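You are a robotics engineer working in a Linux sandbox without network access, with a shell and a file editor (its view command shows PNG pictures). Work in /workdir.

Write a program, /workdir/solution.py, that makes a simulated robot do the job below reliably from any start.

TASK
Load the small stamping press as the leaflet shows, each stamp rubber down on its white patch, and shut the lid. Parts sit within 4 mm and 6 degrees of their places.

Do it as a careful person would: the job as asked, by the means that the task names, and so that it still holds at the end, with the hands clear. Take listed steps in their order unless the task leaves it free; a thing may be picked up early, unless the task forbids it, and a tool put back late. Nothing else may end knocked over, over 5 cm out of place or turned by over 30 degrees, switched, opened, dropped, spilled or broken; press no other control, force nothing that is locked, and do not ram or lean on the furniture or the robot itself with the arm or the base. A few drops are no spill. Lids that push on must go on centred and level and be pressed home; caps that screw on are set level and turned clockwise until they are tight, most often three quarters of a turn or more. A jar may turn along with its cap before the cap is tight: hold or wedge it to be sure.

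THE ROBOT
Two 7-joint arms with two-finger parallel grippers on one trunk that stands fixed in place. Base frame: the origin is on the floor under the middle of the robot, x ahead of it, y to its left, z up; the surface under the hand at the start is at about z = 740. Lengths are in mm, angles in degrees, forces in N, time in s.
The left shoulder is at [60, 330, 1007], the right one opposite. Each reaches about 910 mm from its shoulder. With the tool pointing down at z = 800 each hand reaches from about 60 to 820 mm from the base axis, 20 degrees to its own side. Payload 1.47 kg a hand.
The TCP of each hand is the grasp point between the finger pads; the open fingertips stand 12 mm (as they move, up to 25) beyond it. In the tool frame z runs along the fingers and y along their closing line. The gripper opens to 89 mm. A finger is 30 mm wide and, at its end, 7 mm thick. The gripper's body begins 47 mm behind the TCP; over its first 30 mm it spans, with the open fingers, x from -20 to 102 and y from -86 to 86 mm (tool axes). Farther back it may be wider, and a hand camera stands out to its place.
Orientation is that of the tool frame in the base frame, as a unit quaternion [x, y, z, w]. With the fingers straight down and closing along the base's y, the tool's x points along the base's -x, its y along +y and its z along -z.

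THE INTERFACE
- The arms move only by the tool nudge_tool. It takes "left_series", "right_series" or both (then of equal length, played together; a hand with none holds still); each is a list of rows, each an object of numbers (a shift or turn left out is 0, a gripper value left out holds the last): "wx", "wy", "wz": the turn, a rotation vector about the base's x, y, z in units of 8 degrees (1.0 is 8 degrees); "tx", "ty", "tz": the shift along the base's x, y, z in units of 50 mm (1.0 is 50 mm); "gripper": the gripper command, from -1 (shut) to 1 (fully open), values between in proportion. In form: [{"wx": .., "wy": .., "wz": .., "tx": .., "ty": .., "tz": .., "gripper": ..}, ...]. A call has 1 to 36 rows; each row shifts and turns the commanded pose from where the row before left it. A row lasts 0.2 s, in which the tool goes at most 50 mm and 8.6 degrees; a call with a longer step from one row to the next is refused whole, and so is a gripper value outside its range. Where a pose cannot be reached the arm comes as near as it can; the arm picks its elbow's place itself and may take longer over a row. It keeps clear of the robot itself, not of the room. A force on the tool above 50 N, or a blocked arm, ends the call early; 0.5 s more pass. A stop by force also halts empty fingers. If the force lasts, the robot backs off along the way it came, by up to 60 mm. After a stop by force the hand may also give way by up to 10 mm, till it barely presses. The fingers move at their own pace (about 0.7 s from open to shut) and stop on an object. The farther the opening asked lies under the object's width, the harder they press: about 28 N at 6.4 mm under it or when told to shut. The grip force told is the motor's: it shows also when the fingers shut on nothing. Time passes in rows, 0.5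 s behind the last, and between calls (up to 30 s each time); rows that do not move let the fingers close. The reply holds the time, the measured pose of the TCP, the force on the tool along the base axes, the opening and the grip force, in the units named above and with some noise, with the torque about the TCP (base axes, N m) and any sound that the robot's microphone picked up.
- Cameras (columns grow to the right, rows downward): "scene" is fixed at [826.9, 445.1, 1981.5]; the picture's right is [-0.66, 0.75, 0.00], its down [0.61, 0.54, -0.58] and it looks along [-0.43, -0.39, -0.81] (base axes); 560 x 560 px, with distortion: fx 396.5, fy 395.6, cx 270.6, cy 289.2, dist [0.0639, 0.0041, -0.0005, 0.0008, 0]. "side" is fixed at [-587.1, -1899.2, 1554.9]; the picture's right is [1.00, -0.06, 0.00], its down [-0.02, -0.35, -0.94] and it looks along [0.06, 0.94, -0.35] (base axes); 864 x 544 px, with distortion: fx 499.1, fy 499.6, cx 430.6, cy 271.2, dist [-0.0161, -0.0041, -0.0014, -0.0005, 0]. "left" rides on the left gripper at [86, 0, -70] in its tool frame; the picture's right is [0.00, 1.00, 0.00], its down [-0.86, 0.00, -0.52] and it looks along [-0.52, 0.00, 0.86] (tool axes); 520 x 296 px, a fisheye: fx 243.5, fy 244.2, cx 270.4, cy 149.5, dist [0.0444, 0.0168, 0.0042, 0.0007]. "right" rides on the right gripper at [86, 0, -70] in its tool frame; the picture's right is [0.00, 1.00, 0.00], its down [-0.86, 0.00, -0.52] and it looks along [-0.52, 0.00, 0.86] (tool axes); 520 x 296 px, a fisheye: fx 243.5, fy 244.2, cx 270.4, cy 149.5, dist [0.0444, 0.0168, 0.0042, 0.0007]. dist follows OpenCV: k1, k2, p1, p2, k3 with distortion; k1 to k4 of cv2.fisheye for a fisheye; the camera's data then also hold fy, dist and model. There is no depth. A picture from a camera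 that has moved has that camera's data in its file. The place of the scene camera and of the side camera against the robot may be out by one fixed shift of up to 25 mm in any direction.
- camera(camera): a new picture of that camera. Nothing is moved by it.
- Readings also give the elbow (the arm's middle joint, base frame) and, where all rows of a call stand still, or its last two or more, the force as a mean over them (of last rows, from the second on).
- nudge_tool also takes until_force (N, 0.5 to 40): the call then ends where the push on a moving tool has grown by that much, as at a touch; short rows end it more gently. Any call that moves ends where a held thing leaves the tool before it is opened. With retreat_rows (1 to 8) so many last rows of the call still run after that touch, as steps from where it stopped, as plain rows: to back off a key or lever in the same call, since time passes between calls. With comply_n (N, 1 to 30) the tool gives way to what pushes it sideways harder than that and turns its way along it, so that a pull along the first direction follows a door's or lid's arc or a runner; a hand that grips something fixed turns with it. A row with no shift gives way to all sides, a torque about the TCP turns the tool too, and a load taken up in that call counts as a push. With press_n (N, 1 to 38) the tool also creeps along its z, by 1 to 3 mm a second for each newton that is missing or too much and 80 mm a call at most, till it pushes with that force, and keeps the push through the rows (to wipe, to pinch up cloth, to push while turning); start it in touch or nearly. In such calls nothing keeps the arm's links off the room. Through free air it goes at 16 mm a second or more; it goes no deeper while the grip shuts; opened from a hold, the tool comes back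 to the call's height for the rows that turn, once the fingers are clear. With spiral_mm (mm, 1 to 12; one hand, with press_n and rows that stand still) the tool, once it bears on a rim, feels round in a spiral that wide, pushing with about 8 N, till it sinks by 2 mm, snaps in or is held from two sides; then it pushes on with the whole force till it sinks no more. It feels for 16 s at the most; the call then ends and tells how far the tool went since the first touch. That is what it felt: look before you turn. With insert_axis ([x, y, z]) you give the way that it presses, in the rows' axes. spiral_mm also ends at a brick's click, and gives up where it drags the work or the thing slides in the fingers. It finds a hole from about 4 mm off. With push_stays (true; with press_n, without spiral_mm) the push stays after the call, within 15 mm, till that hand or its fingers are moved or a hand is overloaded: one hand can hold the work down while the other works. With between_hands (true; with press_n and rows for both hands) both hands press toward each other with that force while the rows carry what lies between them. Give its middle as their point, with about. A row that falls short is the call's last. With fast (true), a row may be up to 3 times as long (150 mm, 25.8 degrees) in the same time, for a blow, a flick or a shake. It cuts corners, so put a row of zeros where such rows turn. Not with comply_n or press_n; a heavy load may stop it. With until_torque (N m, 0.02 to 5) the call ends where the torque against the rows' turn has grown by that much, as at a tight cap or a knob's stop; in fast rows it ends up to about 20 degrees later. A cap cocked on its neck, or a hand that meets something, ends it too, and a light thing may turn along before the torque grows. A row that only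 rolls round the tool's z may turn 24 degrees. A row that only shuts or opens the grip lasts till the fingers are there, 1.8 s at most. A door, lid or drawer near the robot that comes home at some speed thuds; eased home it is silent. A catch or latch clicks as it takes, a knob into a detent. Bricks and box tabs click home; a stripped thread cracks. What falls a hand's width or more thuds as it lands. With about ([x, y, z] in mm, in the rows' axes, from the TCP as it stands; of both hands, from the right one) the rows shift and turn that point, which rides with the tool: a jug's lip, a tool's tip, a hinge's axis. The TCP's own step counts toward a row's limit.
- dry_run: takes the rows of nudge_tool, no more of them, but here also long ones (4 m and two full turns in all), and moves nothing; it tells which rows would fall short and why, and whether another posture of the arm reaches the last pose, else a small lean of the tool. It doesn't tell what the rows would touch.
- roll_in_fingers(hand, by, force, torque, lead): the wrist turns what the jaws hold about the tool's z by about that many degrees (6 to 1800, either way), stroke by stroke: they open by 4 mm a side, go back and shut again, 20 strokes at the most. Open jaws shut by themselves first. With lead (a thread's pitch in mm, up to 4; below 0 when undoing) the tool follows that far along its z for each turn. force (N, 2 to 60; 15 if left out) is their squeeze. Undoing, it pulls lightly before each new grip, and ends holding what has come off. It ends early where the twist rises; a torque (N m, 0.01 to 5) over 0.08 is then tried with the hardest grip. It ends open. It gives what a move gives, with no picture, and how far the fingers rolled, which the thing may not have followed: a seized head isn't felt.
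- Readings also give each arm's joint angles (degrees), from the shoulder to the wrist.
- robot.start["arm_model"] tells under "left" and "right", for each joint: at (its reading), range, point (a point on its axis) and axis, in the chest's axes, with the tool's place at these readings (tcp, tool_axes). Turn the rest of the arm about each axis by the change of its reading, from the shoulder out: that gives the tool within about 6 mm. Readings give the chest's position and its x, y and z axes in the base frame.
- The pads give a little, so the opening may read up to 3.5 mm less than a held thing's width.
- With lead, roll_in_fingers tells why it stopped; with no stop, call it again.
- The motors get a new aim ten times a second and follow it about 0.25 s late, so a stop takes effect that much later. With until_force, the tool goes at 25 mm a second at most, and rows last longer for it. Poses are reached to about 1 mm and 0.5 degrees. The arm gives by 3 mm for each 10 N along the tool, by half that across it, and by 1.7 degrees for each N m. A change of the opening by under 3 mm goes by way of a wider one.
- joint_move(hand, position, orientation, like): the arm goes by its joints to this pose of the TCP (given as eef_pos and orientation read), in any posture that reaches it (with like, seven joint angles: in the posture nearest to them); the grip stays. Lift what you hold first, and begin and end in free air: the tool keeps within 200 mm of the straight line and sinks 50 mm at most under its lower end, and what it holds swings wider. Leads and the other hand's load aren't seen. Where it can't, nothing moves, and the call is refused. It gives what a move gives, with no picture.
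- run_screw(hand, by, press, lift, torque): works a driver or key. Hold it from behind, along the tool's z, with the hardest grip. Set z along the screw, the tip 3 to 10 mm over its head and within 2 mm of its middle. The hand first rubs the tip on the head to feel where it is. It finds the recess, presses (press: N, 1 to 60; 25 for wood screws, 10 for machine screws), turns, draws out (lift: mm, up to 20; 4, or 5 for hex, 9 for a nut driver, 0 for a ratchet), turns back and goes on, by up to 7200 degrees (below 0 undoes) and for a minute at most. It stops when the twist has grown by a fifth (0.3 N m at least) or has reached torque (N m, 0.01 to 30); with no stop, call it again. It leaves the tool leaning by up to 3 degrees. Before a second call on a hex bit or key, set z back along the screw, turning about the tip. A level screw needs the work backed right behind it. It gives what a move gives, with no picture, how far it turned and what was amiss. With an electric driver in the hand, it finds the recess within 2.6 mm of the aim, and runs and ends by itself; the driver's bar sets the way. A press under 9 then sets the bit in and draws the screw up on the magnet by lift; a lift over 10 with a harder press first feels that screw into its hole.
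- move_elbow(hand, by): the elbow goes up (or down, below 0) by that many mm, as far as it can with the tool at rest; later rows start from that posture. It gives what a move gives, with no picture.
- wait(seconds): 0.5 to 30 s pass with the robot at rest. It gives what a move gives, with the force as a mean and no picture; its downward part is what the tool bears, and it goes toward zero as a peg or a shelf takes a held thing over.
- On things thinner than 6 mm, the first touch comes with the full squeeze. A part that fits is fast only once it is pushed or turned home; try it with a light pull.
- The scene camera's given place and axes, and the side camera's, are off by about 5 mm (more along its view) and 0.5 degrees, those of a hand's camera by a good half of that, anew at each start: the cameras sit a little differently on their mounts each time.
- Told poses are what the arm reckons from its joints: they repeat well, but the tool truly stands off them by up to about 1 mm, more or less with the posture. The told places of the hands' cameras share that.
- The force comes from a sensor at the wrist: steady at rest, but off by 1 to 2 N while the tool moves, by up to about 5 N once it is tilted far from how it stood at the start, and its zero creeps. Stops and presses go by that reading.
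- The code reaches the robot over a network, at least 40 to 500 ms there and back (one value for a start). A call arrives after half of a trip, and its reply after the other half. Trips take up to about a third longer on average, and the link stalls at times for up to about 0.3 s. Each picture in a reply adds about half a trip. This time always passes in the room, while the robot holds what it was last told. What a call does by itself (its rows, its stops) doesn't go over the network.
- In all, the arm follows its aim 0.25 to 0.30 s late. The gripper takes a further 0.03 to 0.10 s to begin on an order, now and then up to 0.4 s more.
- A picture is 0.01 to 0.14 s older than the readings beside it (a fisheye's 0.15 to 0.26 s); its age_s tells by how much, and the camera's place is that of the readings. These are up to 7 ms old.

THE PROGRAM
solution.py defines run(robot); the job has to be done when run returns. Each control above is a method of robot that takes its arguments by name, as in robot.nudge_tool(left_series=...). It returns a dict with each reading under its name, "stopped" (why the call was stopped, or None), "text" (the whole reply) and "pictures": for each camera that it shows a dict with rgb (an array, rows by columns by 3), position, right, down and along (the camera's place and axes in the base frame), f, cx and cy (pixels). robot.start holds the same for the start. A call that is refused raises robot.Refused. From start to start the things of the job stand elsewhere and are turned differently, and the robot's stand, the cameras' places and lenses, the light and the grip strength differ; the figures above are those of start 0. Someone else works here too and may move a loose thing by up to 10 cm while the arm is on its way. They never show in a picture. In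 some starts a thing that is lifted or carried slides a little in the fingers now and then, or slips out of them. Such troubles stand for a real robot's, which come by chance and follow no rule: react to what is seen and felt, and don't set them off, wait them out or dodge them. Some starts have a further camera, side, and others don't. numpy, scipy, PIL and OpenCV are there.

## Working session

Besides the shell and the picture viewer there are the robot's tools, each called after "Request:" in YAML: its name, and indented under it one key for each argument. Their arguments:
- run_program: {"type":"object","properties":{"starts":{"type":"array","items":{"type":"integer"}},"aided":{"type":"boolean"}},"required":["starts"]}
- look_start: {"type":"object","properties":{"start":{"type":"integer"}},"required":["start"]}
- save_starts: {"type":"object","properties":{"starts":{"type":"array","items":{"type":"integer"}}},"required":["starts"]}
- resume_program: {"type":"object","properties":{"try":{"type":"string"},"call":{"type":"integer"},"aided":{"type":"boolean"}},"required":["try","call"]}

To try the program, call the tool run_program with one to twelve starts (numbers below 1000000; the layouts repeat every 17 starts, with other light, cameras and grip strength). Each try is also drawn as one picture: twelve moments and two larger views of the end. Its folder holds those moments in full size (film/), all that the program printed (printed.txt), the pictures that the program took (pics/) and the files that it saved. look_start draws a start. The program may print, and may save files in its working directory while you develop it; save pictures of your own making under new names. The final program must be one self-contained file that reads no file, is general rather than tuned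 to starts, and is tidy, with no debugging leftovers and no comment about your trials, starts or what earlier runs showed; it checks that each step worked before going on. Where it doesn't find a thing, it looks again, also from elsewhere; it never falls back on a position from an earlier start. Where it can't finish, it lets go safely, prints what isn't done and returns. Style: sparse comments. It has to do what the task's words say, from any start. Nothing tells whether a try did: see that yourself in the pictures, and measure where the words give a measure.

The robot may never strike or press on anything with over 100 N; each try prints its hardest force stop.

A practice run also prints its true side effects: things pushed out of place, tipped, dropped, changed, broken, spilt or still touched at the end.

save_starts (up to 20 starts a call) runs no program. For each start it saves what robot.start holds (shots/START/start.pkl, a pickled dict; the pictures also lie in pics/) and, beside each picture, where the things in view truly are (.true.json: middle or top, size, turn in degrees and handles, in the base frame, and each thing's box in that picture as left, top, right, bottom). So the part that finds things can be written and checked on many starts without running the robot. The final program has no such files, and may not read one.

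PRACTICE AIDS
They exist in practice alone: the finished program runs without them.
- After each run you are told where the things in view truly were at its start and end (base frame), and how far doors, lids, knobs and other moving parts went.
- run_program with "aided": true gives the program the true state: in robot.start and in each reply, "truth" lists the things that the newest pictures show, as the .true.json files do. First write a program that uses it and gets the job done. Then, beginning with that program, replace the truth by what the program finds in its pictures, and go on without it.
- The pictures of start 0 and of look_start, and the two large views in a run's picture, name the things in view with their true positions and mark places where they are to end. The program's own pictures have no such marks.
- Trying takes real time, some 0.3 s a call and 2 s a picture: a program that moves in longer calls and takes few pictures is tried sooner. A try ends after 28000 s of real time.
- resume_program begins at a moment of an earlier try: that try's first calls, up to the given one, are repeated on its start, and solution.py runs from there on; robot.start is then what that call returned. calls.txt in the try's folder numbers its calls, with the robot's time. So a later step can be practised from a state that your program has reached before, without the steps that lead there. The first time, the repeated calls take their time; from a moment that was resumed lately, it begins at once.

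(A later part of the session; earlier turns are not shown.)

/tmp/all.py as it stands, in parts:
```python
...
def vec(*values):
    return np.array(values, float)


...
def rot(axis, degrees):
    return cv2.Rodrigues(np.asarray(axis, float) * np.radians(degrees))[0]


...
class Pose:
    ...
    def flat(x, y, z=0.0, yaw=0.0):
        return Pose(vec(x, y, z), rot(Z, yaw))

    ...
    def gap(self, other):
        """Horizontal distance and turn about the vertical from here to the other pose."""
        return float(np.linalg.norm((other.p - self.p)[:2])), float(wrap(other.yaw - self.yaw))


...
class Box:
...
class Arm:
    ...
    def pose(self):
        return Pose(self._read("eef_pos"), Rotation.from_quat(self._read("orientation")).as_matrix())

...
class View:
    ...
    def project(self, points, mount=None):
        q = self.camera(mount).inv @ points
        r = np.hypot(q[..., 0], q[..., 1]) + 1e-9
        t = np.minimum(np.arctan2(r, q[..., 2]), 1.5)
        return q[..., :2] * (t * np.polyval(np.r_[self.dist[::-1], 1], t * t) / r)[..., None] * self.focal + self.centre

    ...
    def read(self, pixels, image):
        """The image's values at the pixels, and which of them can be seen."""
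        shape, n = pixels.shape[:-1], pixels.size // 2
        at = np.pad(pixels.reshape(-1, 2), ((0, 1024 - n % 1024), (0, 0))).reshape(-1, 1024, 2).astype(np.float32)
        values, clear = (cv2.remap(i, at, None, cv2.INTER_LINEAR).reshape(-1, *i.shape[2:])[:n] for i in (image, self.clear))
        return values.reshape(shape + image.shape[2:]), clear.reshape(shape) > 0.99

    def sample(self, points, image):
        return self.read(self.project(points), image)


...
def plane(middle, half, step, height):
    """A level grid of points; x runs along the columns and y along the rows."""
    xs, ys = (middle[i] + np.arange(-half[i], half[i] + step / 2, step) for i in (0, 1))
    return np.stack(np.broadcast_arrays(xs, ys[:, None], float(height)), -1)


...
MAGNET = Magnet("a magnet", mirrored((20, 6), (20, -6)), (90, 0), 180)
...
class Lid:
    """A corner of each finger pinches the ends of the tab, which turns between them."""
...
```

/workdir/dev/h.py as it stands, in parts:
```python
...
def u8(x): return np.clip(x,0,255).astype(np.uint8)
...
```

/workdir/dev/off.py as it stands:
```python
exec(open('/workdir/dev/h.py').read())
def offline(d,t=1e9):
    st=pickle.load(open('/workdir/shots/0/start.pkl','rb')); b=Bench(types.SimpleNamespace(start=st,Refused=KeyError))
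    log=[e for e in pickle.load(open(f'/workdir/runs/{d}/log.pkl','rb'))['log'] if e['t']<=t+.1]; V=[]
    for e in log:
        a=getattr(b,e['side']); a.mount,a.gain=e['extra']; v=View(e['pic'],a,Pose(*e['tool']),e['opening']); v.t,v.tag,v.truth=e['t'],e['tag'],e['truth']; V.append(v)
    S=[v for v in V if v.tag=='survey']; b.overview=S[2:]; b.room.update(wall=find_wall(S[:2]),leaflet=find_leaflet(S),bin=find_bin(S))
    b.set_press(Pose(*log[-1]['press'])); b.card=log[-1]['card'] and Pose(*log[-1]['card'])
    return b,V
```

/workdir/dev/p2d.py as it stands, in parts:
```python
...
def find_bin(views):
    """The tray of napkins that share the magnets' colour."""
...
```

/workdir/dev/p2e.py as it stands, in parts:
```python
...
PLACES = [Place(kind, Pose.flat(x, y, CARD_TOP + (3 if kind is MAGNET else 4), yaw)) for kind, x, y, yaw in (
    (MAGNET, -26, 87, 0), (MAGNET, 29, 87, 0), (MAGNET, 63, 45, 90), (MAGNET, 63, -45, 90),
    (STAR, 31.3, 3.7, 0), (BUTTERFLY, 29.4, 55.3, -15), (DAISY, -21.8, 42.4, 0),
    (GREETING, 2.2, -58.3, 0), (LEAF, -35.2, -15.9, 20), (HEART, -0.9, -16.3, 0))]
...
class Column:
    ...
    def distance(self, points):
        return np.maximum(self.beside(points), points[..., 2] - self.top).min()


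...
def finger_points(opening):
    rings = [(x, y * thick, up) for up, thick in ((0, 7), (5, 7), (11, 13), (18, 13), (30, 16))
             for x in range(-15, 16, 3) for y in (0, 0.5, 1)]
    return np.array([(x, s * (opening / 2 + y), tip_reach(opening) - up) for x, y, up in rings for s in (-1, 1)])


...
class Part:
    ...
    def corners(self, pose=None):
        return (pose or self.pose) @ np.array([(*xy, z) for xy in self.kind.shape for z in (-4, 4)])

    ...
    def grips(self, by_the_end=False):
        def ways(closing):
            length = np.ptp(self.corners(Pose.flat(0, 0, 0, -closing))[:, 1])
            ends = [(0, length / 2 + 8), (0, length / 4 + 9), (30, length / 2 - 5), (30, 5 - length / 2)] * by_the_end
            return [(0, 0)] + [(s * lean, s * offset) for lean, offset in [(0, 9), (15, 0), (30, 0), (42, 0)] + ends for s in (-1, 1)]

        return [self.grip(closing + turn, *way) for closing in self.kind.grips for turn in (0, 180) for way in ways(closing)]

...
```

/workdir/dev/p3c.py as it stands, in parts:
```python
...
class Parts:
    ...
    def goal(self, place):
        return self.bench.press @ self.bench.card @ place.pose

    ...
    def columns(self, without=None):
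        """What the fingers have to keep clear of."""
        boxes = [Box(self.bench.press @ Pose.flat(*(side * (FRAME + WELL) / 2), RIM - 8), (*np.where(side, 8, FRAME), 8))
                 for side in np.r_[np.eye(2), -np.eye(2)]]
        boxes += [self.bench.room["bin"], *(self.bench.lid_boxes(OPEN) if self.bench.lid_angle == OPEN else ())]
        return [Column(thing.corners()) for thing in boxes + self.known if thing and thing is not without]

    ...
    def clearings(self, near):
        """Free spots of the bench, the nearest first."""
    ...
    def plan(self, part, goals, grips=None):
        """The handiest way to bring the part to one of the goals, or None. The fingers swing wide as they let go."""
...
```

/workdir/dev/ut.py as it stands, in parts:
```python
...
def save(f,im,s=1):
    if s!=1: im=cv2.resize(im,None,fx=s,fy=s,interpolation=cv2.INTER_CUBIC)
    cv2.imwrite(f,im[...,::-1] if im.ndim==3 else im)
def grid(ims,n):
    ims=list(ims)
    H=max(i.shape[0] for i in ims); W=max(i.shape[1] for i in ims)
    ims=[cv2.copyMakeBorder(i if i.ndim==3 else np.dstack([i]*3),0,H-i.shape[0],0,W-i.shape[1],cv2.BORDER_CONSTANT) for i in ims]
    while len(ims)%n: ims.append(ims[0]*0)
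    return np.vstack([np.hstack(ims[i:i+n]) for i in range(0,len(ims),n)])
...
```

Request:
run_program:
  starts: [74,70,72,68,69,73,81,79]
  aided: true

```text
start 74: the program ran to its end; ended at 1227 s after 627 calls; force stops 0; side effects: none; picture: runs/034_start74/film.png
truly, at the start (base frame, mm): small stamping press middle [550.0, -2.0, 749.0], turned 92.0 degrees; daisy rubber stamp middle [745.0, 412.0, 752.0], turned 90.0 degrees; butterfly rubber stamp middle [745.0, 348.0, 752.0], turned 90.0 degrees; star rubber stamp middle [747.0, 284.0, 752.0], turned 90.0 degrees; leaf rubber stamp middle [678.0, 420.0, 752.0], turned 90.0 degrees; heart rubber stamp middle [678.0, 372.0, 752.0], turned 90.0 degrees; greeting rubber stamp middle [678.0, 298.0, 752.0], turned 90.0 degrees; teal magnet middle [619.0, 321.0, 752.0], turned -139.0 degrees; teal magnet middle [682.0, 517.0, 744.0], turned -50.0 degrees; teal magnet middle [581.0, 487.0, 744.0], turned 111.0 degrees; teal magnet middle [699.0, 99.0, 744.0], turned 105.0 degrees; lilac card panel middle [611.0, -245.0, 803.0], turned -67.0 degrees; magnetic grid sheet middle [626.0, -282.0, 820.0], turned -67.0 degrees; thick foam pad middle [642.0, -319.0, 820.0], turned 113.0 degrees; small press lid middle [544.0, 188.0, 760.0], turned to 178.0 degrees (shut 0.0, open 178.0); stamp board middle [660.0, 350.0, 744.0], turned -90.0 degrees
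truly, at the end (base frame, mm): small stamping press middle [550.0, -2.0, 749.0], turned 92.0 degrees; daisy rubber stamp middle [527.0, -46.0, 754.0], turned -87.0 degrees; butterfly rubber stamp middle [513.0, 4.0, 754.0], turned -102.0 degrees; star rubber stamp middle [562.0, 8.0, 754.0], turned -88.0 degrees; leaf rubber stamp middle [585.0, -58.0, 754.0], turned -67.0 degrees; heart rubber stamp middle [585.0, -24.0, 754.0], turned -87.0 degrees; greeting rubber stamp middle [626.0, -19.0, 754.0], turned -88.0 degrees; teal magnet middle [521.0, 39.0, 753.0], turned -178.0 degrees; teal magnet middle [611.0, 42.0, 753.0], turned 2.0 degrees; teal magnet middle [481.0, 4.0, 753.0], turned 92.0 degrees; teal magnet middle [482.0, -53.0, 753.0], turned 92.0 degrees; lilac card panel middle [569.0, -23.0, 750.0], turned 92.0 degrees; magnetic grid sheet middle [549.0, -6.0, 749.0], turned 92.0 degrees; thick foam pad middle [550.0, -6.0, 746.0], turned 92.0 degrees; small press lid middle [550.0, -7.0, 761.0], turned to -0.2 degrees (shut 0.0, open 178.0); sheet holder middle [626.0, -282.0, 756.0], turned -67.0 degrees
truly, parts that move: small press lid turns from 0 (shut) to 178 (open) degrees: 178 at the start, -0.2 to 178 on the way, -0.2 at the end
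The press is loaded and shut.
fo0.5 gr1.2 li0.3 te1.3 te1.1 te0.8 te0.6 st0.6 bu0.8 da0.4 gr1.1 le1.1 he0.9 lid[-0.2] 141slid 254slid 1073miss

start 70: the program ran to its end; ended at 1213 s after 731 calls; force stops 0; side effects: none; picture: runs/034_start70/film.png
truly, at the start (base frame, mm): small stamping press middle [616.0, -41.0, 749.0], turned 89.0 degrees; daisy rubber stamp middle [695.0, 362.0, 752.0], turned 90.0 degrees; butterfly rubber stamp middle [695.0, 298.0, 752.0], turned 90.0 degrees; star rubber stamp middle [696.0, 234.0, 752.0], turned 90.0 degrees; leaf rubber stamp middle [628.0, 370.0, 752.0], turned 90.0 degrees; heart rubber stamp middle [627.0, 322.0, 752.0], turned 90.0 degrees; greeting rubber stamp middle [628.0, 248.0, 752.0], turned 90.0 degrees; teal magnet middle [712.0, 426.0, 744.0], turned -147.0 degrees; teal magnet middle [764.0, 394.0, 744.0], turned 95.0 degrees; teal magnet middle [779.0, 452.0, 744.0], turned -35.0 degrees; teal magnet middle [459.0, 56.0, 744.0], turned 54.0 degrees; lilac card panel middle [601.0, -278.0, 803.0], turned -108.0 degrees; magnetic grid sheet middle [589.0, -317.0, 820.0], turned -108.0 degrees; thick foam pad middle [577.0, -355.0, 820.0], turned 72.0 degrees; sheet holder middle [589.0, -317.0, 756.0], turned -108.0 degrees
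truly, at the end (base frame, mm): small stamping press middle [617.0, -42.0, 749.0], turned 90.0 degrees; daisy rubber stamp middle [593.0, -86.0, 754.0], turned -90.0 degrees; butterfly rubber stamp middle [580.0, -34.0, 754.0], turned -105.0 degrees; star rubber stamp middle [630.0, -33.0, 754.0], turned -90.0 degrees; leaf rubber stamp middle [651.0, -98.0, 754.0], turned -71.0 degrees; heart rubber stamp middle [651.0, -65.0, 754.0], turned -90.0 degrees; greeting rubber stamp middle [693.0, -63.0, 754.0], turned -90.0 degrees; teal magnet middle [547.0, -90.0, 753.0], turned -90.0 degrees; teal magnet middle [544.0, -34.0, 753.0], turned 90.0 degrees; teal magnet middle [589.0, 0.0, 753.0], turned 0.0 degrees; teal magnet middle [679.0, 0.0, 753.0], turned 0.0 degrees; lilac card panel middle [634.0, -64.0, 750.0], turned 90.0 degrees; magnetic grid sheet middle [616.0, -46.0, 749.0], turned 90.0 degrees; thick foam pad middle [616.0, -46.0, 746.0], turned 90.0 degrees; small press lid middle [617.0, -47.0, 761.0], turned to -0.2 degrees (shut 0.0, open 178.0); press leaflet middle [850.0, 46.0, 873.0], turned -90.0 degrees
truly, parts that move: small press lid turns from 0 (shut) to 178 (open) degrees: 178 at the start, -0.2 to 178 on the way, -0.2 at the end
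The press is loaded and shut.
fo1.1 gr1.1 li1.2 te1.2 te4.0 te1.1 te1.1 st0.9 bu0.5 da0.8 gr1.9 le0.7 he0.8 lid[-0.2] 401miss

start 72: the program ran to its end; ended at 961 s after 573 calls; force stops 0; side effects: none; picture: runs/034_start72/film.png
truly, at the start (base frame, mm): small stamping press middle [579.0, -95.0, 749.0], turned 160.0 degrees; daisy rubber stamp middle [745.0, 262.0, 752.0], turned 90.0 degrees; butterfly rubber stamp middle [745.0, 198.0, 752.0], turned 90.0 degrees; star rubber stamp middle [746.0, 134.0, 752.0], turned 90.0 degrees; leaf rubber stamp middle [678.0, 270.0, 752.0], turned 90.0 degrees; heart rubber stamp middle [677.0, 222.0, 752.0], turned 90.0 degrees; greeting rubber stamp middle [678.0, 148.0, 752.0], turned 90.0 degrees; teal magnet middle [490.0, 216.0, 744.0], turned -36.0 degrees; teal magnet middle [818.0, 175.0, 744.0], turned -98.0 degrees; teal magnet middle [596.0, 347.0, 744.0], turned -79.0 degrees; teal magnet middle [520.0, 339.0, 744.0], turned -15.0 degrees; lilac card panel middle [698.0, -392.0, 803.0], turned -96.0 degrees; magnetic grid sheet middle [693.0, -432.0, 820.0], turned -96.0 degrees; thick foam pad middle [689.0, -472.0, 820.0], turned 84.0 degrees; small press lid middle [400.0, -31.0, 760.0], turned to 178.0 degrees (shut 0.0, open 178.0); stamp board middle [660.0, 200.0, 744.0], turned -90.0 degrees
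truly, at the end (base frame, mm): small stamping press middle [579.0, -95.0, 749.0], turned 160.0 degrees; daisy rubber stamp middle [611.0, -134.0, 754.0], turned -20.0 degrees; butterfly rubber stamp middle [559.0, -128.0, 754.0], turned -35.0 degrees; star rubber stamp middle [573.0, -80.0, 754.0], turned -20.0 degrees; leaf rubber stamp middle [643.0, -83.0, 754.0], turned 0.0 degrees; heart rubber stamp middle [611.0, -70.0, 754.0], turned -20.0 degrees; greeting rubber stamp middle [624.0, -30.0, 754.0], turned -20.0 degrees; teal magnet middle [598.0, -176.0, 753.0], turned -20.0 degrees; teal magnet middle [548.0, -158.0, 753.0], turned 160.0 degrees; teal magnet middle [530.0, -105.0, 753.0], turned -110.0 degrees; teal magnet middle [561.0, -23.0, 753.0], turned 70.0 degrees; lilac card panel middle [605.0, -86.0, 750.0], turned 160.0 degrees; magnetic grid sheet middle [582.0, -96.0, 749.0], turned 160.0 degrees; thick foam pad middle [582.0, -97.0, 746.0], turned 160.0 degrees; small press lid middle [583.0, -97.0, 761.0], turned to -0.2 degrees (shut 0.0, open 178.0); press leaflet middle [911.0, -90.0, 873.0], turned -88.0 degrees
truly, parts that move: small press lid turns from 0 (shut) to 178 (open) degrees: 178 at the start, -0.2 to 178 on the way, -0.2 at the end
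The press is loaded and shut.
fo0.9 gr0.3 li0.7 te2.1 te0.9 te1.4 te1.5 st1.2 bu0.7 da1.3 gr0.8 le1.0 he0.9 lid[-0.2]

start 68: the program ran to its end; ended at 532 s after 259 calls; force stops 0; side effects: none; picture: runs/034_start68/film.png
truly, at the start (base frame, mm): small stamping press middle [484.0, 15.0, 749.0], turned 122.0 degrees; daisy rubber stamp middle [695.0, 362.0, 752.0], turned 90.0 degrees; butterfly rubber stamp middle [695.0, 298.0, 752.0], turned 90.0 degrees; star rubber stamp middle [696.0, 234.0, 752.0], turned 90.0 degrees; leaf rubber stamp middle [628.0, 370.0, 752.0], turned 90.0 degrees; heart rubber stamp middle [627.0, 322.0, 752.0], turned 90.0 degrees; greeting rubber stamp middle [628.0, 248.0, 752.0], turned 90.0 degrees; teal magnet middle [599.0, 461.0, 744.0], turned -16.0 degrees; teal magnet middle [710.0, 146.0, 744.0], turned -157.0 degrees; teal magnet middle [531.0, 410.0, 751.0], turned 55.0 degrees; teal magnet middle [775.0, 287.0, 744.0], turned -21.0 degrees; lilac card panel middle [619.0, -277.0, 803.0], turned -98.0 degrees; magnetic grid sheet middle [613.0, -316.0, 820.0], turned -98.0 degrees; thick foam pad middle [608.0, -356.0, 820.0], turned 82.0 degrees; small press lid middle [384.0, 176.0, 760.0], turned to 178.0 degrees (shut 0.0, open 178.0); stamp board middle [610.0, 300.0, 744.0], turned -90.0 degrees
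truly, at the end (base frame, mm): small stamping press middle [484.0, 15.0, 749.0], turned 122.0 degrees; daisy rubber stamp middle [695.0, 362.0, 752.0], turned 90.0 degrees; butterfly rubber stamp middle [695.0, 298.0, 752.0], turned 90.0 degrees; star rubber stamp middle [696.0, 234.0, 752.0], turned 90.0 degrees; leaf rubber stamp middle [628.0, 370.0, 752.0], turned 90.0 degrees; heart rubber stamp middle [627.0, 322.0, 752.0], turned 90.0 degrees; greeting rubber stamp middle [628.0, 248.0, 752.0], turned 90.0 degrees; teal magnet middle [599.0, 461.0, 744.0], turned -16.0 degrees; teal magnet middle [450.0, -61.0, 753.0], turned -58.0 degrees; teal magnet middle [531.0, 410.0, 751.0], turned 55.0 degrees; teal magnet middle [421.0, -15.0, 753.0], turned -58.0 degrees; lilac card panel middle [511.0, 7.0, 750.0], turned 122.0 degrees; magnetic grid sheet middle [486.0, 12.0, 749.0], turned 122.0 degrees; thick foam pad middle [485.0, 13.0, 746.0], turned 122.0 degrees; stamp board middle [610.0, 300.0, 744.0], turned -90.0 degrees; teal napkin middle [616.0, 562.0, 762.0], its own corners [[526.0, 626.0, 783.0], [540.0, 497.0, 744.0], [699.0, 504.0, 744.0], [674.0, 623.0, 744.0]], 29% lying open
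truly, parts that move: small press lid turns from 0 (shut) to 178 (open) degrees: 178 at the start, 178 to 178 on the way, 178 at the end
Not done: magnets, stamps, shutting the lid (a magnet cannot be brought to its place).
fo1.3 gr0.2 li1.0 te0.6 te0.5 te54.4/y-90 te136.7/y-90 st290.1/y148 bu385.3/y163 da448.4/y148 gr220.6/y148 le395.0/y128 he324.6/y148 lid[]

start 69: the program ran to its end; ended at 849 s after 568 calls; force stops 0; side effects: none; picture: runs/034_start69/film.png
truly, at the start (base frame, mm): small stamping press middle [651.0, 10.0, 749.0], turned 151.0 degrees; daisy rubber stamp middle [745.0, 362.0, 752.0], turned 90.0 degrees; butterfly rubber stamp middle [745.0, 298.0, 752.0], turned 90.0 degrees; star rubber stamp middle [747.0, 234.0, 752.0], turned 90.0 degrees; leaf rubber stamp middle [678.0, 370.0, 752.0], turned 90.0 degrees; heart rubber stamp middle [678.0, 322.0, 752.0], turned 90.0 degrees; greeting rubber stamp middle [678.0, 248.0, 752.0], turned 90.0 degrees; teal magnet middle [695.0, 438.0, 744.0], turned -176.0 degrees; teal magnet middle [804.0, 289.0, 744.0], turned 93.0 degrees; teal magnet middle [511.0, 317.0, 744.0], turned 170.0 degrees; teal magnet middle [562.0, 440.0, 744.0], turned -29.0 degrees; lilac card panel middle [636.0, -300.0, 803.0], turned -86.0 degrees; magnetic grid sheet middle [639.0, -340.0, 820.0], turned -86.0 degrees; thick foam pad middle [641.0, -380.0, 820.0], turned 94.0 degrees; small press lid middle [486.0, 103.0, 760.0], turned to 178.0 degrees (shut 0.0, open 178.0); sheet holder middle [639.0, -340.0, 756.0], turned -86.0 degrees
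truly, at the end (base frame, mm): small stamping press middle [651.0, 10.0, 749.0], turned 151.0 degrees; daisy rubber stamp middle [676.0, -33.0, 754.0], turned -29.0 degrees; butterfly rubber stamp middle [626.0, -18.0, 754.0], turned -43.0 degrees; star rubber stamp middle [648.0, 25.0, 754.0], turned -29.0 degrees; leaf rubber stamp middle [716.0, 12.0, 754.0], turned -9.0 degrees; heart rubber stamp middle [687.0, 30.0, 754.0], turned -29.0 degrees; greeting rubber stamp middle [705.0, 66.0, 754.0], turned -28.0 degrees; teal magnet middle [610.0, -47.0, 753.0], turned 152.0 degrees; teal magnet middle [645.0, 84.0, 753.0], turned 61.0 degrees; teal magnet middle [601.0, 6.0, 753.0], turned -119.0 degrees; teal magnet middle [659.0, -74.0, 753.0], turned -29.0 degrees; lilac card panel middle [679.0, 15.0, 750.0], turned 151.0 degrees; magnetic grid sheet middle [654.0, 7.0, 749.0], turned 151.0 degrees; thick foam pad middle [653.0, 8.0, 746.0], turned 151.0 degrees; small press lid middle [655.0, 7.0, 761.0], turned to -0.2 degrees (shut 0.0, open 178.0); press leaflet middle [905.0, 15.0, 873.0], turned -90.0 degrees
truly, parts that move: small press lid turns from 0 (shut) to 178 (open) degrees: 178 at the start, -0.2 to 178 on the way, -0.2 at the end
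The press is loaded and shut.
fo1.1 gr1.3 li0.4 te1.2 te0.9 te1.3 te1.8 st1.3 bu0.7 da0.6 gr1.0 le1.3 he1.5 lid[-0.2]

start 73: the program ran to its end; ended at 1392 s after 879 calls; force stops 0; side effects: none; picture: runs/034_start73/film.png
truly, at the start (base frame, mm): small stamping press middle [678.0, -73.0, 749.0], turned -90.0 degrees; daisy rubber stamp middle [745.0, 262.0, 752.0], turned 90.0 degrees; butterfly rubber stamp middle [745.0, 198.0, 752.0], turned 90.0 degrees; star rubber stamp middle [746.0, 134.0, 752.0], turned 90.0 degrees; leaf rubber stamp middle [678.0, 270.0, 752.0], turned 90.0 degrees; heart rubber stamp middle [677.0, 222.0, 752.0], turned 90.0 degrees; greeting rubber stamp middle [678.0, 148.0, 752.0], turned 90.0 degrees; teal magnet middle [707.0, 355.0, 744.0], turned -148.0 degrees; teal magnet middle [523.0, 306.0, 744.0], turned -122.0 degrees; teal magnet middle [800.0, 170.0, 746.0], turned -96.0 degrees; teal magnet middle [552.0, 90.0, 751.0], turned 95.0 degrees; lilac card panel middle [639.0, -412.0, 803.0], turned -78.0 degrees; magnetic grid sheet middle [648.0, -451.0, 820.0], turned -78.0 degrees; thick foam pad middle [657.0, -490.0, 820.0], turned 102.0 degrees; stamp board middle [660.0, 200.0, 744.0], turned -90.0 degrees; small press lid middle [678.0, -262.0, 760.0], turned to 178.0 degrees (shut 0.0, open 178.0)
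truly, at the end (base frame, mm): small stamping press middle [678.0, -73.0, 749.0], turned -90.0 degrees; daisy rubber stamp middle [700.0, -29.0, 754.0], turned 91.0 degrees; butterfly rubber stamp middle [714.0, -81.0, 754.0], turned 75.0 degrees; star rubber stamp middle [666.0, -82.0, 754.0], turned 90.0 degrees; leaf rubber stamp middle [644.0, -16.0, 754.0], turned 110.0 degrees; heart rubber stamp middle [644.0, -50.0, 754.0], turned 90.0 degrees; greeting rubber stamp middle [602.0, -53.0, 754.0], turned 90.0 degrees; teal magnet middle [747.0, -27.0, 753.0], turned -90.0 degrees; teal magnet middle [747.0, -81.0, 753.0], turned -89.0 degrees; teal magnet middle [615.0, -115.0, 753.0], turned -180.0 degrees; teal magnet middle [705.0, -115.0, 753.0], turned -179.0 degrees; lilac card panel middle [660.0, -52.0, 750.0], turned -90.0 degrees; magnetic grid sheet middle [678.0, -69.0, 749.0], turned -90.0 degrees; thick foam pad middle [678.0, -69.0, 746.0], turned -90.0 degrees; small press lid middle [678.0, -68.0, 761.0], turned to -0.2 degrees (shut 0.0, open 178.0); press leaflet middle [905.0, -85.0, 873.0], turned -90.0 degrees
truly, parts that move: small press lid turns from 0 (shut) to 178 (open) degrees: 178 at the start, -0.2 to 178 on the way, -0.2 at the end
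The press is loaded and shut.
fo0.5 gr0.5 li0.4 te1.8 te0.8 te0.7 te0.4 st1.2 bu1.4 da2.3 gr1.1 le0.5 he0.9 lid[-0.2] 494miss 1014lost 1015miss

start 81: the program ran to its end; ended at 1204 s after 699 calls; force stops 0; side effects: none; picture: runs/034_start81/film.png
truly, at the start (base frame, mm): small stamping press middle [589.0, -37.0, 749.0], turned 122.0 degrees; daisy rubber stamp middle [695.0, 362.0, 752.0], turned 90.0 degrees; butterfly rubber stamp middle [695.0, 298.0, 752.0], turned 90.0 degrees; star rubber stamp middle [697.0, 234.0, 752.0], turned 90.0 degrees; leaf rubber stamp middle [628.0, 370.0, 752.0], turned 90.0 degrees; heart rubber stamp middle [628.0, 322.0, 752.0], turned 90.0 degrees; greeting rubber stamp middle [628.0, 248.0, 752.0], turned 90.0 degrees; teal magnet middle [706.0, 423.0, 746.0], turned -171.0 degrees; teal magnet middle [385.0, 241.0, 744.0], turned -19.0 degrees; teal magnet middle [475.0, 304.0, 744.0], turned -86.0 degrees; teal magnet middle [606.0, 445.0, 744.0], turned 50.0 degrees; lilac card panel middle [646.0, -294.0, 803.0], turned -102.0 degrees; magnetic grid sheet middle [637.0, -333.0, 820.0], turned -102.0 degrees; thick foam pad middle [628.0, -372.0, 820.0], turned 78.0 degrees; small press lid middle [488.0, 124.0, 760.0], turned to 178.0 degrees (shut 0.0, open 178.0); sheet holder middle [637.0, -333.0, 756.0], turned -102.0 degrees
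truly, at the end (base frame, mm): small stamping press middle [589.0, -37.0, 749.0], turned 122.0 degrees; daisy rubber stamp middle [591.0, -86.0, 754.0], turned -61.0 degrees; butterfly rubber stamp middle [554.0, -50.0, 754.0], turned -72.0 degrees; star rubber stamp middle [594.0, -21.0, 754.0], turned -57.0 degrees; leaf rubber stamp middle [647.0, -67.0, 754.0], turned -37.0 degrees; heart rubber stamp middle [629.0, -37.0, 754.0], turned -57.0 degrees; greeting rubber stamp middle [663.0, -12.0, 754.0], turned -57.0 degrees; teal magnet middle [619.0, 32.0, 753.0], turned -148.0 degrees; teal magnet middle [554.0, -112.0, 753.0], turned -58.0 degrees; teal magnet middle [544.0, -15.0, 753.0], turned -148.0 degrees; teal magnet middle [526.0, -67.0, 753.0], turned 122.0 degrees; lilac card panel middle [615.0, -45.0, 750.0], turned 122.0 degrees; magnetic grid sheet middle [591.0, -40.0, 749.0], turned 122.0 degrees; thick foam pad middle [590.0, -40.0, 746.0], turned 122.0 degrees; small press lid middle [591.0, -41.0, 761.0], turned to -0.2 degrees (shut 0.0, open 178.0); press leaflet middle [852.0, 1.0, 873.0], turned -89.0 degrees
truly, parts that move: small press lid turns from 0 (shut) to 178 (open) degrees: 178 at the start, -0.2 to 178 on the way, -0.2 at the end
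The press is loaded and shut.
fo0.9 gr0.1 li0.9 te3.1 te1.1 te1.5 te1.0 st1.1 bu0.8 da0.9/y-3 gr0.9 le1.1 he1.1 lid[-0.2] 226slid 321slid 493lost 496miss 566miss 586miss

start 79: the program ran to its end; ended at 1049 s after 695 calls; force stops 0; side effects: none; picture: runs/034_start79/film.png
truly, at the start (base frame, mm): small stamping press middle [587.0, -175.0, 749.0], turned 165.0 degrees; daisy rubber stamp middle [695.0, 312.0, 752.0], turned 90.0 degrees; butterfly rubber stamp middle [695.0, 248.0, 752.0], turned 90.0 degrees; star rubber stamp middle [696.0, 184.0, 752.0], turned 90.0 degrees; leaf rubber stamp middle [628.0, 320.0, 752.0], turned 90.0 degrees; heart rubber stamp middle [627.0, 272.0, 752.0], turned 90.0 degrees; greeting rubber stamp middle [628.0, 198.0, 752.0], turned 90.0 degrees; teal magnet middle [493.0, 320.0, 752.0], turned 131.0 degrees; teal magnet middle [452.0, 63.0, 744.0], turned 148.0 degrees; teal magnet middle [643.0, 127.0, 748.0], turned 57.0 degrees; teal magnet middle [766.0, 303.0, 744.0], turned -90.0 degrees; lilac card panel middle [616.0, -370.0, 803.0], turned -98.0 degrees; magnetic grid sheet middle [610.0, -410.0, 820.0], turned -98.0 degrees; thick foam pad middle [605.0, -449.0, 820.0], turned 82.0 degrees; small press lid middle [404.0, -126.0, 760.0], turned to 178.0 degrees (shut 0.0, open 178.0); stamp board middle [610.0, 250.0, 744.0], turned -90.0 degrees
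truly, at the end (base frame, mm): small stamping press middle [587.0, -175.0, 749.0], turned 165.0 degrees; daisy rubber stamp middle [622.0, -210.0, 754.0], turned -15.0 degrees; butterfly rubber stamp middle [570.0, -209.0, 754.0], turned -30.0 degrees; star rubber stamp middle [581.0, -161.0, 754.0], turned -15.0 degrees; leaf rubber stamp middle [650.0, -158.0, 754.0], turned 5.0 degrees; heart rubber stamp middle [618.0, -148.0, 754.0], turned -15.0 degrees; greeting rubber stamp middle [625.0, -107.0, 754.0], turned -15.0 degrees; teal magnet middle [614.0, -254.0, 753.0], turned 165.0 degrees; teal magnet middle [563.0, -105.0, 753.0], turned 75.0 degrees; teal magnet middle [539.0, -192.0, 753.0], turned 75.0 degrees; teal magnet middle [561.0, -240.0, 753.0], turned -15.0 degrees; lilac card panel middle [612.0, -164.0, 750.0], turned 165.0 degrees; magnetic grid sheet middle [590.0, -177.0, 749.0], turned 165.0 degrees; thick foam pad middle [590.0, -176.0, 746.0], turned 165.0 degrees; small press lid middle [591.0, -176.0, 761.0], turned to -0.2 degrees (shut 0.0, open 178.0); sheet holder middle [610.0, -410.0, 756.0], turned -98.0 degrees
truly, parts that move: small press lid turns from 0 (shut) to 178 (open) degrees: 178 at the start, -0.2 to 178 on the way, -0.2 at the end; brown carton back bottom flap turns from 90 (shut) to 0 (open) degrees: 0 at the start, 0 to 0 on the way, 0 at the end
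The press is loaded and shut.
fo0.4 gr1.1 li0.8 te0.5 te0.7 te2.2 te2.0 st1.0 bu0.7 da0.4 gr1.1 le0.9 he0.4 lid[-0.2]
```

```bash
cd /workdir; tail -14 runs/034_start68/trace.txt | cut -c1-220; echo; grep -nE "sits a magnet|landed|put|miss|lost" runs/034_start70/trace.txt | cut -c1-200 | head -60
```

```text
464 sits a magnet 0.82 0.37 0.00 -0.42 
473 inspect a magnet [774.5 287.  743.1] -21 [0. 0. 1.] 1.0  l o17.3
480 refit a magnet 1.0 0.17 -0.28  l o21.1
488 down 0.46 12 21 1.2  l o20.9
490 held  l o12.0 |teal m hand[-7.3 -0.2 25.9] y-0 t0
499 track False 0.98 0.28 0.01  l o12.0
499 hover True  l o12.0 |teal m hand[-6.6  0.1 25.9] y0 t0
508 landed [-0.3 -0.4  0.6]  l o12.0
511 put [-0.5 -0.1 -0.4] [-0.7 -0.8  0.2]  l o12.0 |teal m hand[-7.1  0.7 26.5] y0 t1 |lilac  hand[ 20.  -87.3  36.6] y0 t0 |magnet hand[  2.9 -68.7  33.1] y0 t0
517 track False 0.98 0.24 -0.09  l o16.8
517 refit a magnet 1.0 0.52 0.02  l o16.8
517 sits a magnet 0.93 0.24 0.00 -0.45 
526 inspect a magnet [599.1 460.9 743.4] -16 [-0.  0.  1.] 1.0  l o16.8
END fo1.3 gr0.2 li1.0 te0.6 te0.5 te54.4/y-90 te136.7/y-90 st290.1/y148 bu385.3/y163 da448.4/y148 gr220.6/y148 le395.0/y128 he324.6/y148 lid[]

47:401 miss the fingers got no hold of a magnet 
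52:442 landed [ 0.5  0.2 -0.5]  l o12.0
53:442 put [ 0.1 -0.4  0.1] [ 0.5  0.2 -0.5]  l o12.0 |teal m hand[12.7 -0.9 25.7] y-0 t0
60:484 landed [ 0.2 -0.6  0.2]  l o12.0
61:486 put [-1.2 -0.3  0.5] [-1.3 -0.6 -0.2]  l o12.0 |teal m hand[-0.1  0.  25.2] y-1 t0
64:491 sits a magnet 1.6 0.18 0.00 -0.69 
71:535 landed [ 0.2 -0.3 -0.1]  l o12.0
72:536 put [-0.1 -0.3  1.7] [-0.1 -0.4 -0.5]  l o12.0 |teal m hand[56.4  0.9 26.3] y-0 t0 |teal m hand[ 1.3  0.5 24.4] y-0 t0
75:541 sits a magnet 2.0 0.67 0.00 -0.37  |teal m [ 11.3  69.1 754. ] y0 t6
82:585 landed [0.4 0.  0.4]  l o12.0
83:587 put [0.6 0.8 0.7] [-0.2  1.   0.1]  l o12.0 |teal m hand[-7.9  0.4 27.4] y-1 t0 |magnet hand[16.4 46.2 38.3] y89 t0
86:592 sits a magnet 0.88 0.15 0.00 -0.65  |teal m [ 45.   27.7 753. ] y-90 t0
93:629 landed [ 0.5 -0.7  0.6]  l o12.0
94:631 put [-0.2  0.6 -0.3] [ 0.3 -0.3 -0.3]  l o12.0 |teal m hand[ 1.  -0.2 24.4] y-0 t0
97:636 sits a magnet 2.8 0.17 0.00 -1.0 
100:642 sits a magnet 1.2 0.16 0.00 1.2 
102:642 sits a magnet 0.64 0.13 0.00 0.66 
104:642 sits a magnet 0.50 0.24 0.00 0.21 
106:642 sits a magnet 0.75 0.11 0.00 0.02 
132:755 landed [ 0.  -0.1  0.8]  l o28.8
133:755 put [-0.1  0.2  5.8] [ 0.  -0.1  0.8]  l o28.8 |star r hand[-9.8  2.4 22. ] y-36 t180
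139:796 landed [ 0.5 -0.1  0.7]  l o17.9
140:796 put [0.  0.2 7.6] [ 0.5 -0.1  0.7]  l o17.9 |greeti hand[-1.2 -0.1 23.1] y-0 t180
151:880 landed [ 0.3 -0.1  0.8]  l o28.8
152:880 put [0.3 0.  0. ] [ 0.3 -0.1  0.8]  l o28.8 |star r hand[ 0.5 -0.4 23.5] y-1 t180 |teal m hand[ -0.7 -86.4  25.1] y-1 t0
162:927 landed [ 0.2 -0.2  0.5]  l o25.9
163:927 put [ 0.2  0.5 -0.6] [ 0.2 -0.2  0.5]  l o25.9 |butter hand[ 6.2 -1.  25.2] y-0 t180
174:980 landed [ 0.8 -0.2  0.8]  l o40.0
175:980 put [0.1 0.1 0.2] [ 0.8 -0.2  0.8]  l o40.0 |daisy  hand[-0.6 -0.4 22.8] y-0 t180
186:1032 landed [ 0.6 -0.4  0.9]  l o17.9
187:1032 put [ 0.2 -0.6 -0.1] [ 0.6 -0.4  0.9]  l o17.9 |greeti hand[ 5.8 -0.7 25. ] y-0 t179
198:1085 landed [0.8 0.1 0.5]  l o19.2
199:1085 put [ 0.5 -0.2 -1.1] [0.8 0.1 0.5]  l o19.2 |leaf r hand[ 7.3 -1.  24.6] y-77 t180
210:1140 landed [ 0.4 -0.2  0.7]  l o24.8
211:1140 put [ 0.4  0.  -1. ] [ 0.4 -0.2  0.7]  l o24.8 |heart  hand[ 6.  -0.4 25. ] y-0 t179
217:1151 sits a magnet 0.92 0.23 0.00 0.88 
219:1151 sits a magnet 3.3 0.13 0.00 -2.9 
221:1151 sits a magnet 0.46 0.09 0.00 0.21 
223:1151 sits a magnet 0.83 0.19 0.00 -0.11 
```

```bash
cd /workdir; cat > /tmp/b.py <<'E'
exec(open('/workdir/dev/off.py').read())
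b,V=offline('034_start68'); bx=b.room['bin']; print(bx.pose.p,bx.pose.yaw,bx.half)
ims=[]
for v in (V[-1],V[-2],b.overview[-1],b.overview[-2]):
    im=gam(u8(v.rgb),.8).copy(); c=bx.corners()
    for i,j in itertools.combinations(range(8),2):
        if bin(i^j).count('1')==1:
            for q in v.project(np.linspace(c[i],c[j],30)): cv2.circle(im,(int(q[0]),int(q[1])),1,(255,0,0),-1)
    ims.append(im)
save('v/a.png',grid(ims,2),1.4)
E
python3 /tmp/b.py
```

```text
[610. 556. 770.] 90.0 (76.5, 130.72, 28)
```

View /workdir/v/a.png

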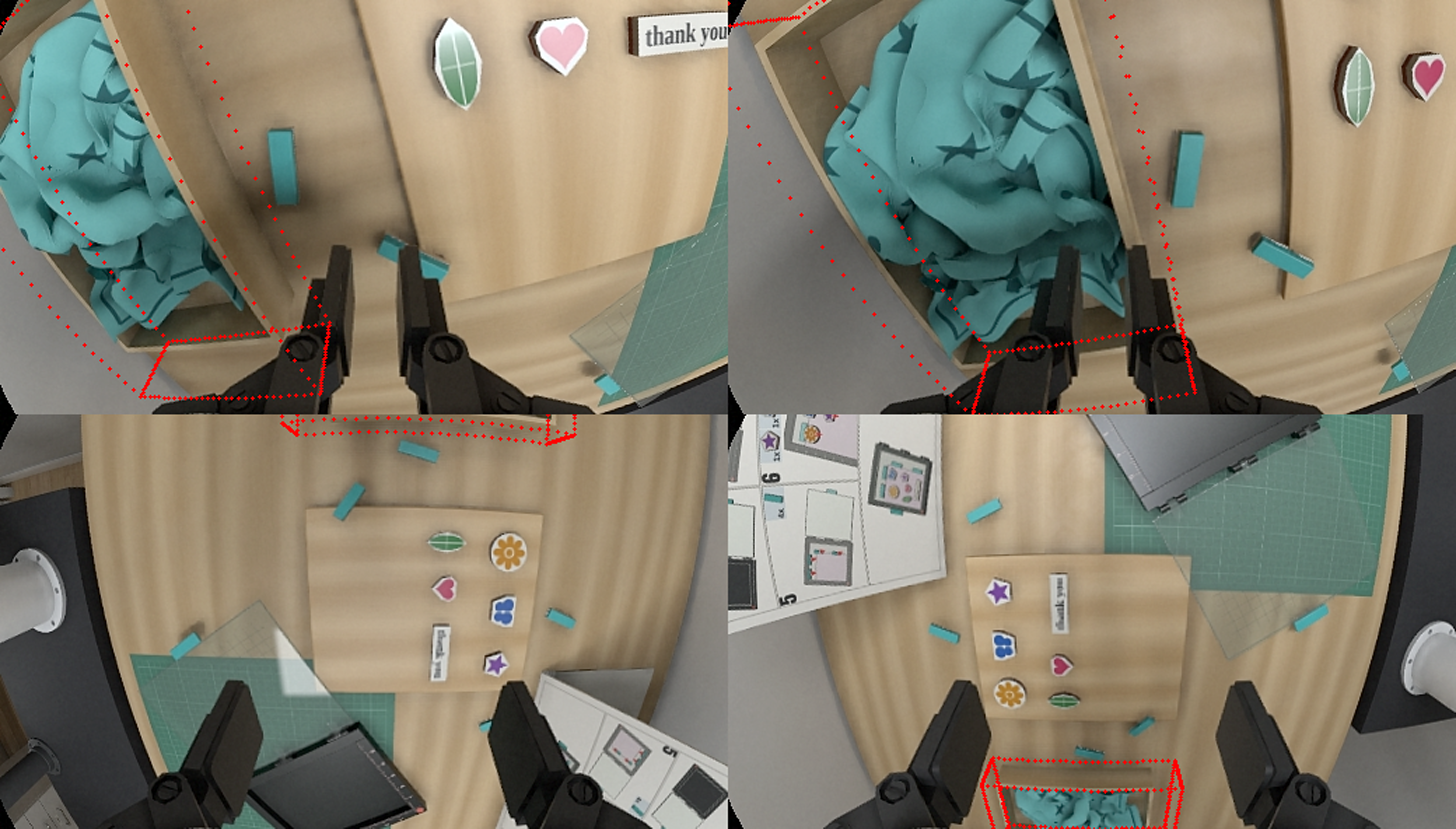

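```bash
cd /workdir; cat > /tmp/b.py <<'E'
exec(open('/workdir/dev/off.py').read())
b,V=offline('034_start68'); bx=b.room['bin']; print(bx.pose.p,bx.pose.yaw,bx.half, MAGNET.grips, b.room['wall'].pose.p[1]-500)
P=Parts(b,Lid(b)); part=Part(MAGNET,Pose.flat(599.1,460.9,743.4,-16)); P.known=[k for k in P.known if k.pose.gap(part.pose)[0]>10]+[part]
for sh in (0,5):
  b.room['bin']=Box(bx.pose+-Y*sh,bx.half)
  for g in part.grips(True):
    take=part.pose@g.tool; sp=min(c.distance(take@finger_points(g.width+5)) for c in P.columns(part))
    if sp>-1: print(g.width,round(g.cost,1),np.round(sp,1),take.p,b.left.plan([take+Z*40,take],g.width+5) is not None)
  goals=[P.goal(PLACES[2])@Pose.flat(0,0,0,t) for t in (0,180)]
  print(P.plan(part,goals) is not None)
  print([P.plan(part,[Pose(s+Z*4,rot(Z,t+part.pose.yaw)) for t in (0,90,-90)],part.grips(True)) is not None for s in P.clearings(vec(460,250,0))])
S=[v for v in V if v.tag=='survey']
for a in (b.left,b.right): a.mount=np.zeros(6)
bx=find_bin(S); print(bx.pose.p,bx.pose.yaw,bx.half)
E
python3 /tmp/b.py; grep known runs/034_start68/trace.txt
```

```text
[610. 556. 770.] 90.0 (76.5, 130.72, 28) (90, 0) 675.0
40 3.0 2.2 [596.62 452.25 766.68] True
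40 3.6 7.0 [595.24 447.44 766.68] True
40 3.3 5.1 [595.79 449.36 766.68] True
40 3.0 2.2 [596.62 452.25 766.68] True
40 3.6 7.0 [595.24 447.44 766.68] True
40 3.3 5.1 [595.79 449.36 766.68] True
True
[True, True, True, True, True, True, True, True, True, True, True, True, True, True]
40 3.6 2.0 [595.24 447.44 766.68] True
40 3.3 0.1 [595.79 449.36 766.68] True
40 3.6 2.0 [595.24 447.44 766.68] True
40 3.3 0.1 [595.79 449.36 766.68] True
False
[True, True, True, True, True, True, True, True, True, True, True, True, True, True]
[608. 548. 770.] 90.0 (76.5, 127.83999999999999, 28)
398 known [('magne', 0.96, 708.0, 145.0), ('e sta', 0.93, 698.0, 234.0), ('e but', 0.94, 698.0, 299.0), ('e dai', 0.9, 698.0, 363.0), ('e gre', 0.88, 629.0, 250.0), ('e hea', 0.94, 629.0, 323.0), ('magne', 0.95, 771.0, 288.0), ('magne', 0.95, 599.0, 460.0), ('magne', 0.94, 531.0, 409.0), ('e lea', 0.86, 629.0, 369.0)]  l o88.8
```

```bash
cd /workdir; cat > /tmp/b.py <<'E'
exec(open('/workdir/dev/off.py').read())
import glob
ims=[]
for d in sorted(glob.glob('runs/03[24]_start*')):
    try: b,V=offline(d[5:],200)
    except Exception as e: print(d,e); continue
    bx=b.room['bin']; s=int(d.split('start')[1]); print(d,s%17,bx and (bx.pose.p,round(bx.pose.yaw),np.round(bx.half)), b.room['wall'].pose.p[1]-500)
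    if bx and len(ims)<12:
        pts=plane((640,590),(200,130),1,795); v=b.overview[-1]
        im=np.dstack([v.sample(pts,v.rgb[...,i])[0] for i in range(3)]); im=gam(u8(im),.8).copy()
        c=bx.corners()[::2][[0,1,3,2],:2]-(440,460); cv2.polylines(im,[np.int32(c)],True,(255,0,0)); cv2.putText(im,f'{s} L{s%17}',(5,20),0,.6,(255,255,0),2); ims.append(im)
save('v/a.png',grid(ims,3))
E
python3 /tmp/b.py
```

```text
runs/032_start53 2 (array([608., 552., 770.]), 90, array([ 72., 134.,  28.])) 670.0
runs/032_start54 3 (array([606., 550., 770.]), 90, array([ 74., 125.,  28.])) 650.0
runs/032_start55 4 (array([652., 450., 770.]), 90, array([ 69., 116.,  28.])) 565.0
runs/032_start57 6 (array([646., 604., 770.]), 90, array([ 72., 113.,  28.])) 720.0
runs/032_start58 7 (array([608., 606., 770.]), 90, array([ 74., 134.,  28.])) 720.0
runs/032_start59 8 (array([600., 562., 770.]), 90, array([ 74., 116.,  28.])) 675.0
runs/032_start60 9 (array([648., 604., 770.]), 90, array([ 72., 122.,  28.])) 720.0
runs/032_start61 10 (array([608., 610., 770.]), 90, array([ 74., 134.,  28.])) 725.0
runs/032_start62 11 (array([608., 504., 770.]), 90, array([ 72., 122.,  28.])) 620.0
runs/032_start63 12 (array([636., 560., 770.]), 90, array([ 72., 105.,  28.])) 670.0
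runs/032_start66 15 (array([606., 456., 770.]), 90, array([ 72., 113.,  28.])) 575.0
runs/034_start68 0 (array([608., 548., 770.]), 90, array([ 76., 128.,  28.])) 665.0
runs/034_start69 1 (array([642., 560., 770.]), 90, array([ 72., 108.,  28.])) 675.0
runs/034_start70 2 (array([604., 558., 770.]), 90, array([ 74., 116.,  28.])) 670.0
runs/034_start72 4 (array([654., 454., 770.]), 90, array([ 69., 113.,  28.])) 570.0
runs/034_start73 5 (array([654., 462., 770.]), 90, array([ 74., 113.,  28.])) 580.0
runs/034_start74 6 (array([650., 610., 770.]), 90, array([ 74., 113.,  28.])) 725.0
runs/034_start79 11 (array([606., 508., 770.]), 90, array([ 76., 125.,  28.])) 630.0
runs/034_start81 13 (array([592., 556., 770.]), 90, array([ 72., 111.,  28.])) 670.0
```

View /workdir/v/a.png

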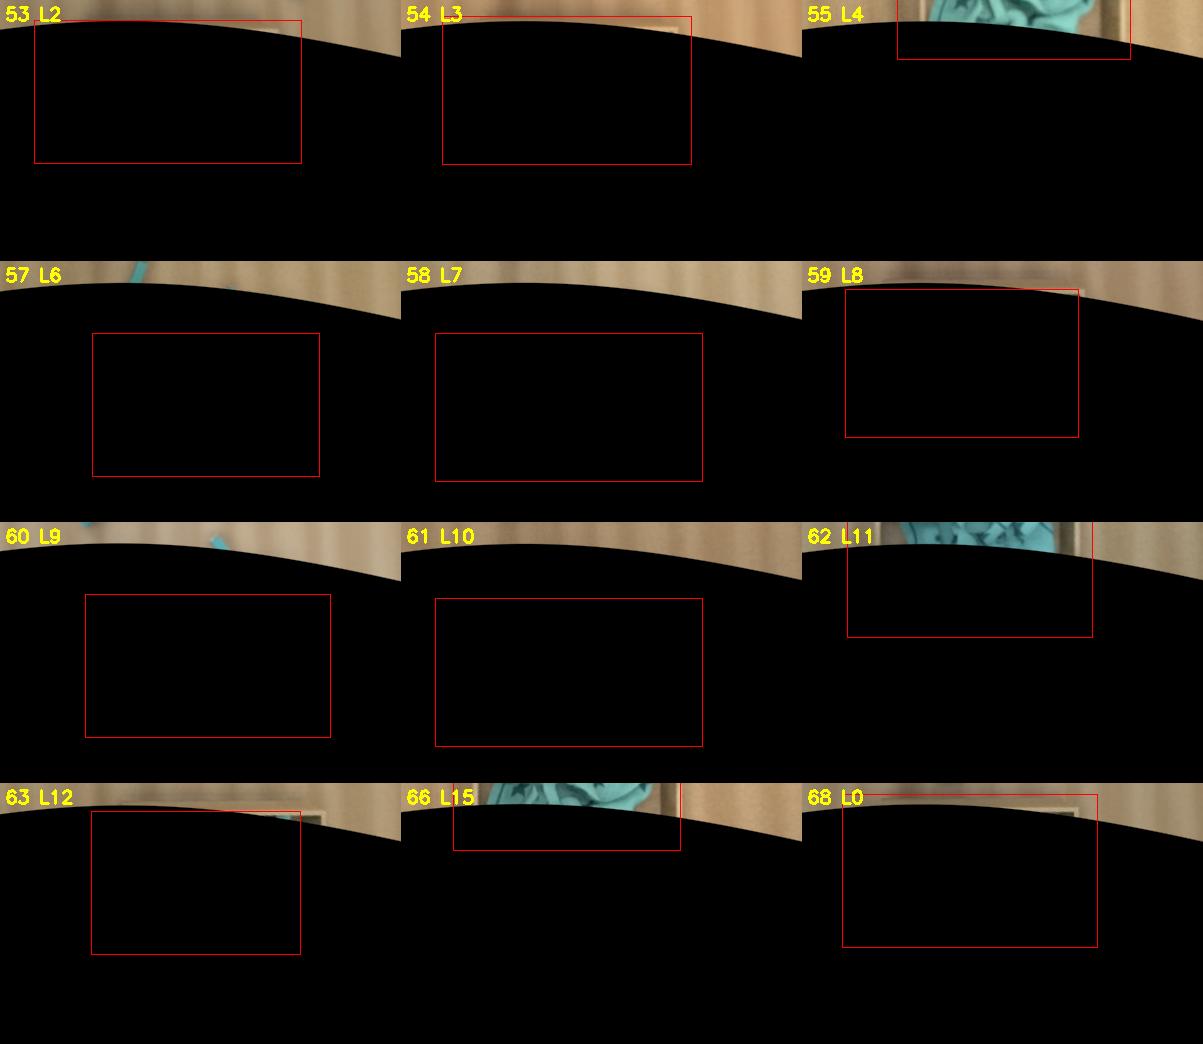

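```bash
cd /workdir; sed -i 's/v=b.overview\[-1\]/v=b.overview[-2]/; s/plane((640,590),(200,130),1,795)/plane((640,560),(200,150),1,795)/; s/-(440,460)/-(440,410)/; s/; print(d,s%17.*$//' /tmp/b.py; python3 /tmp/b.py
```

```text
(no output)
```

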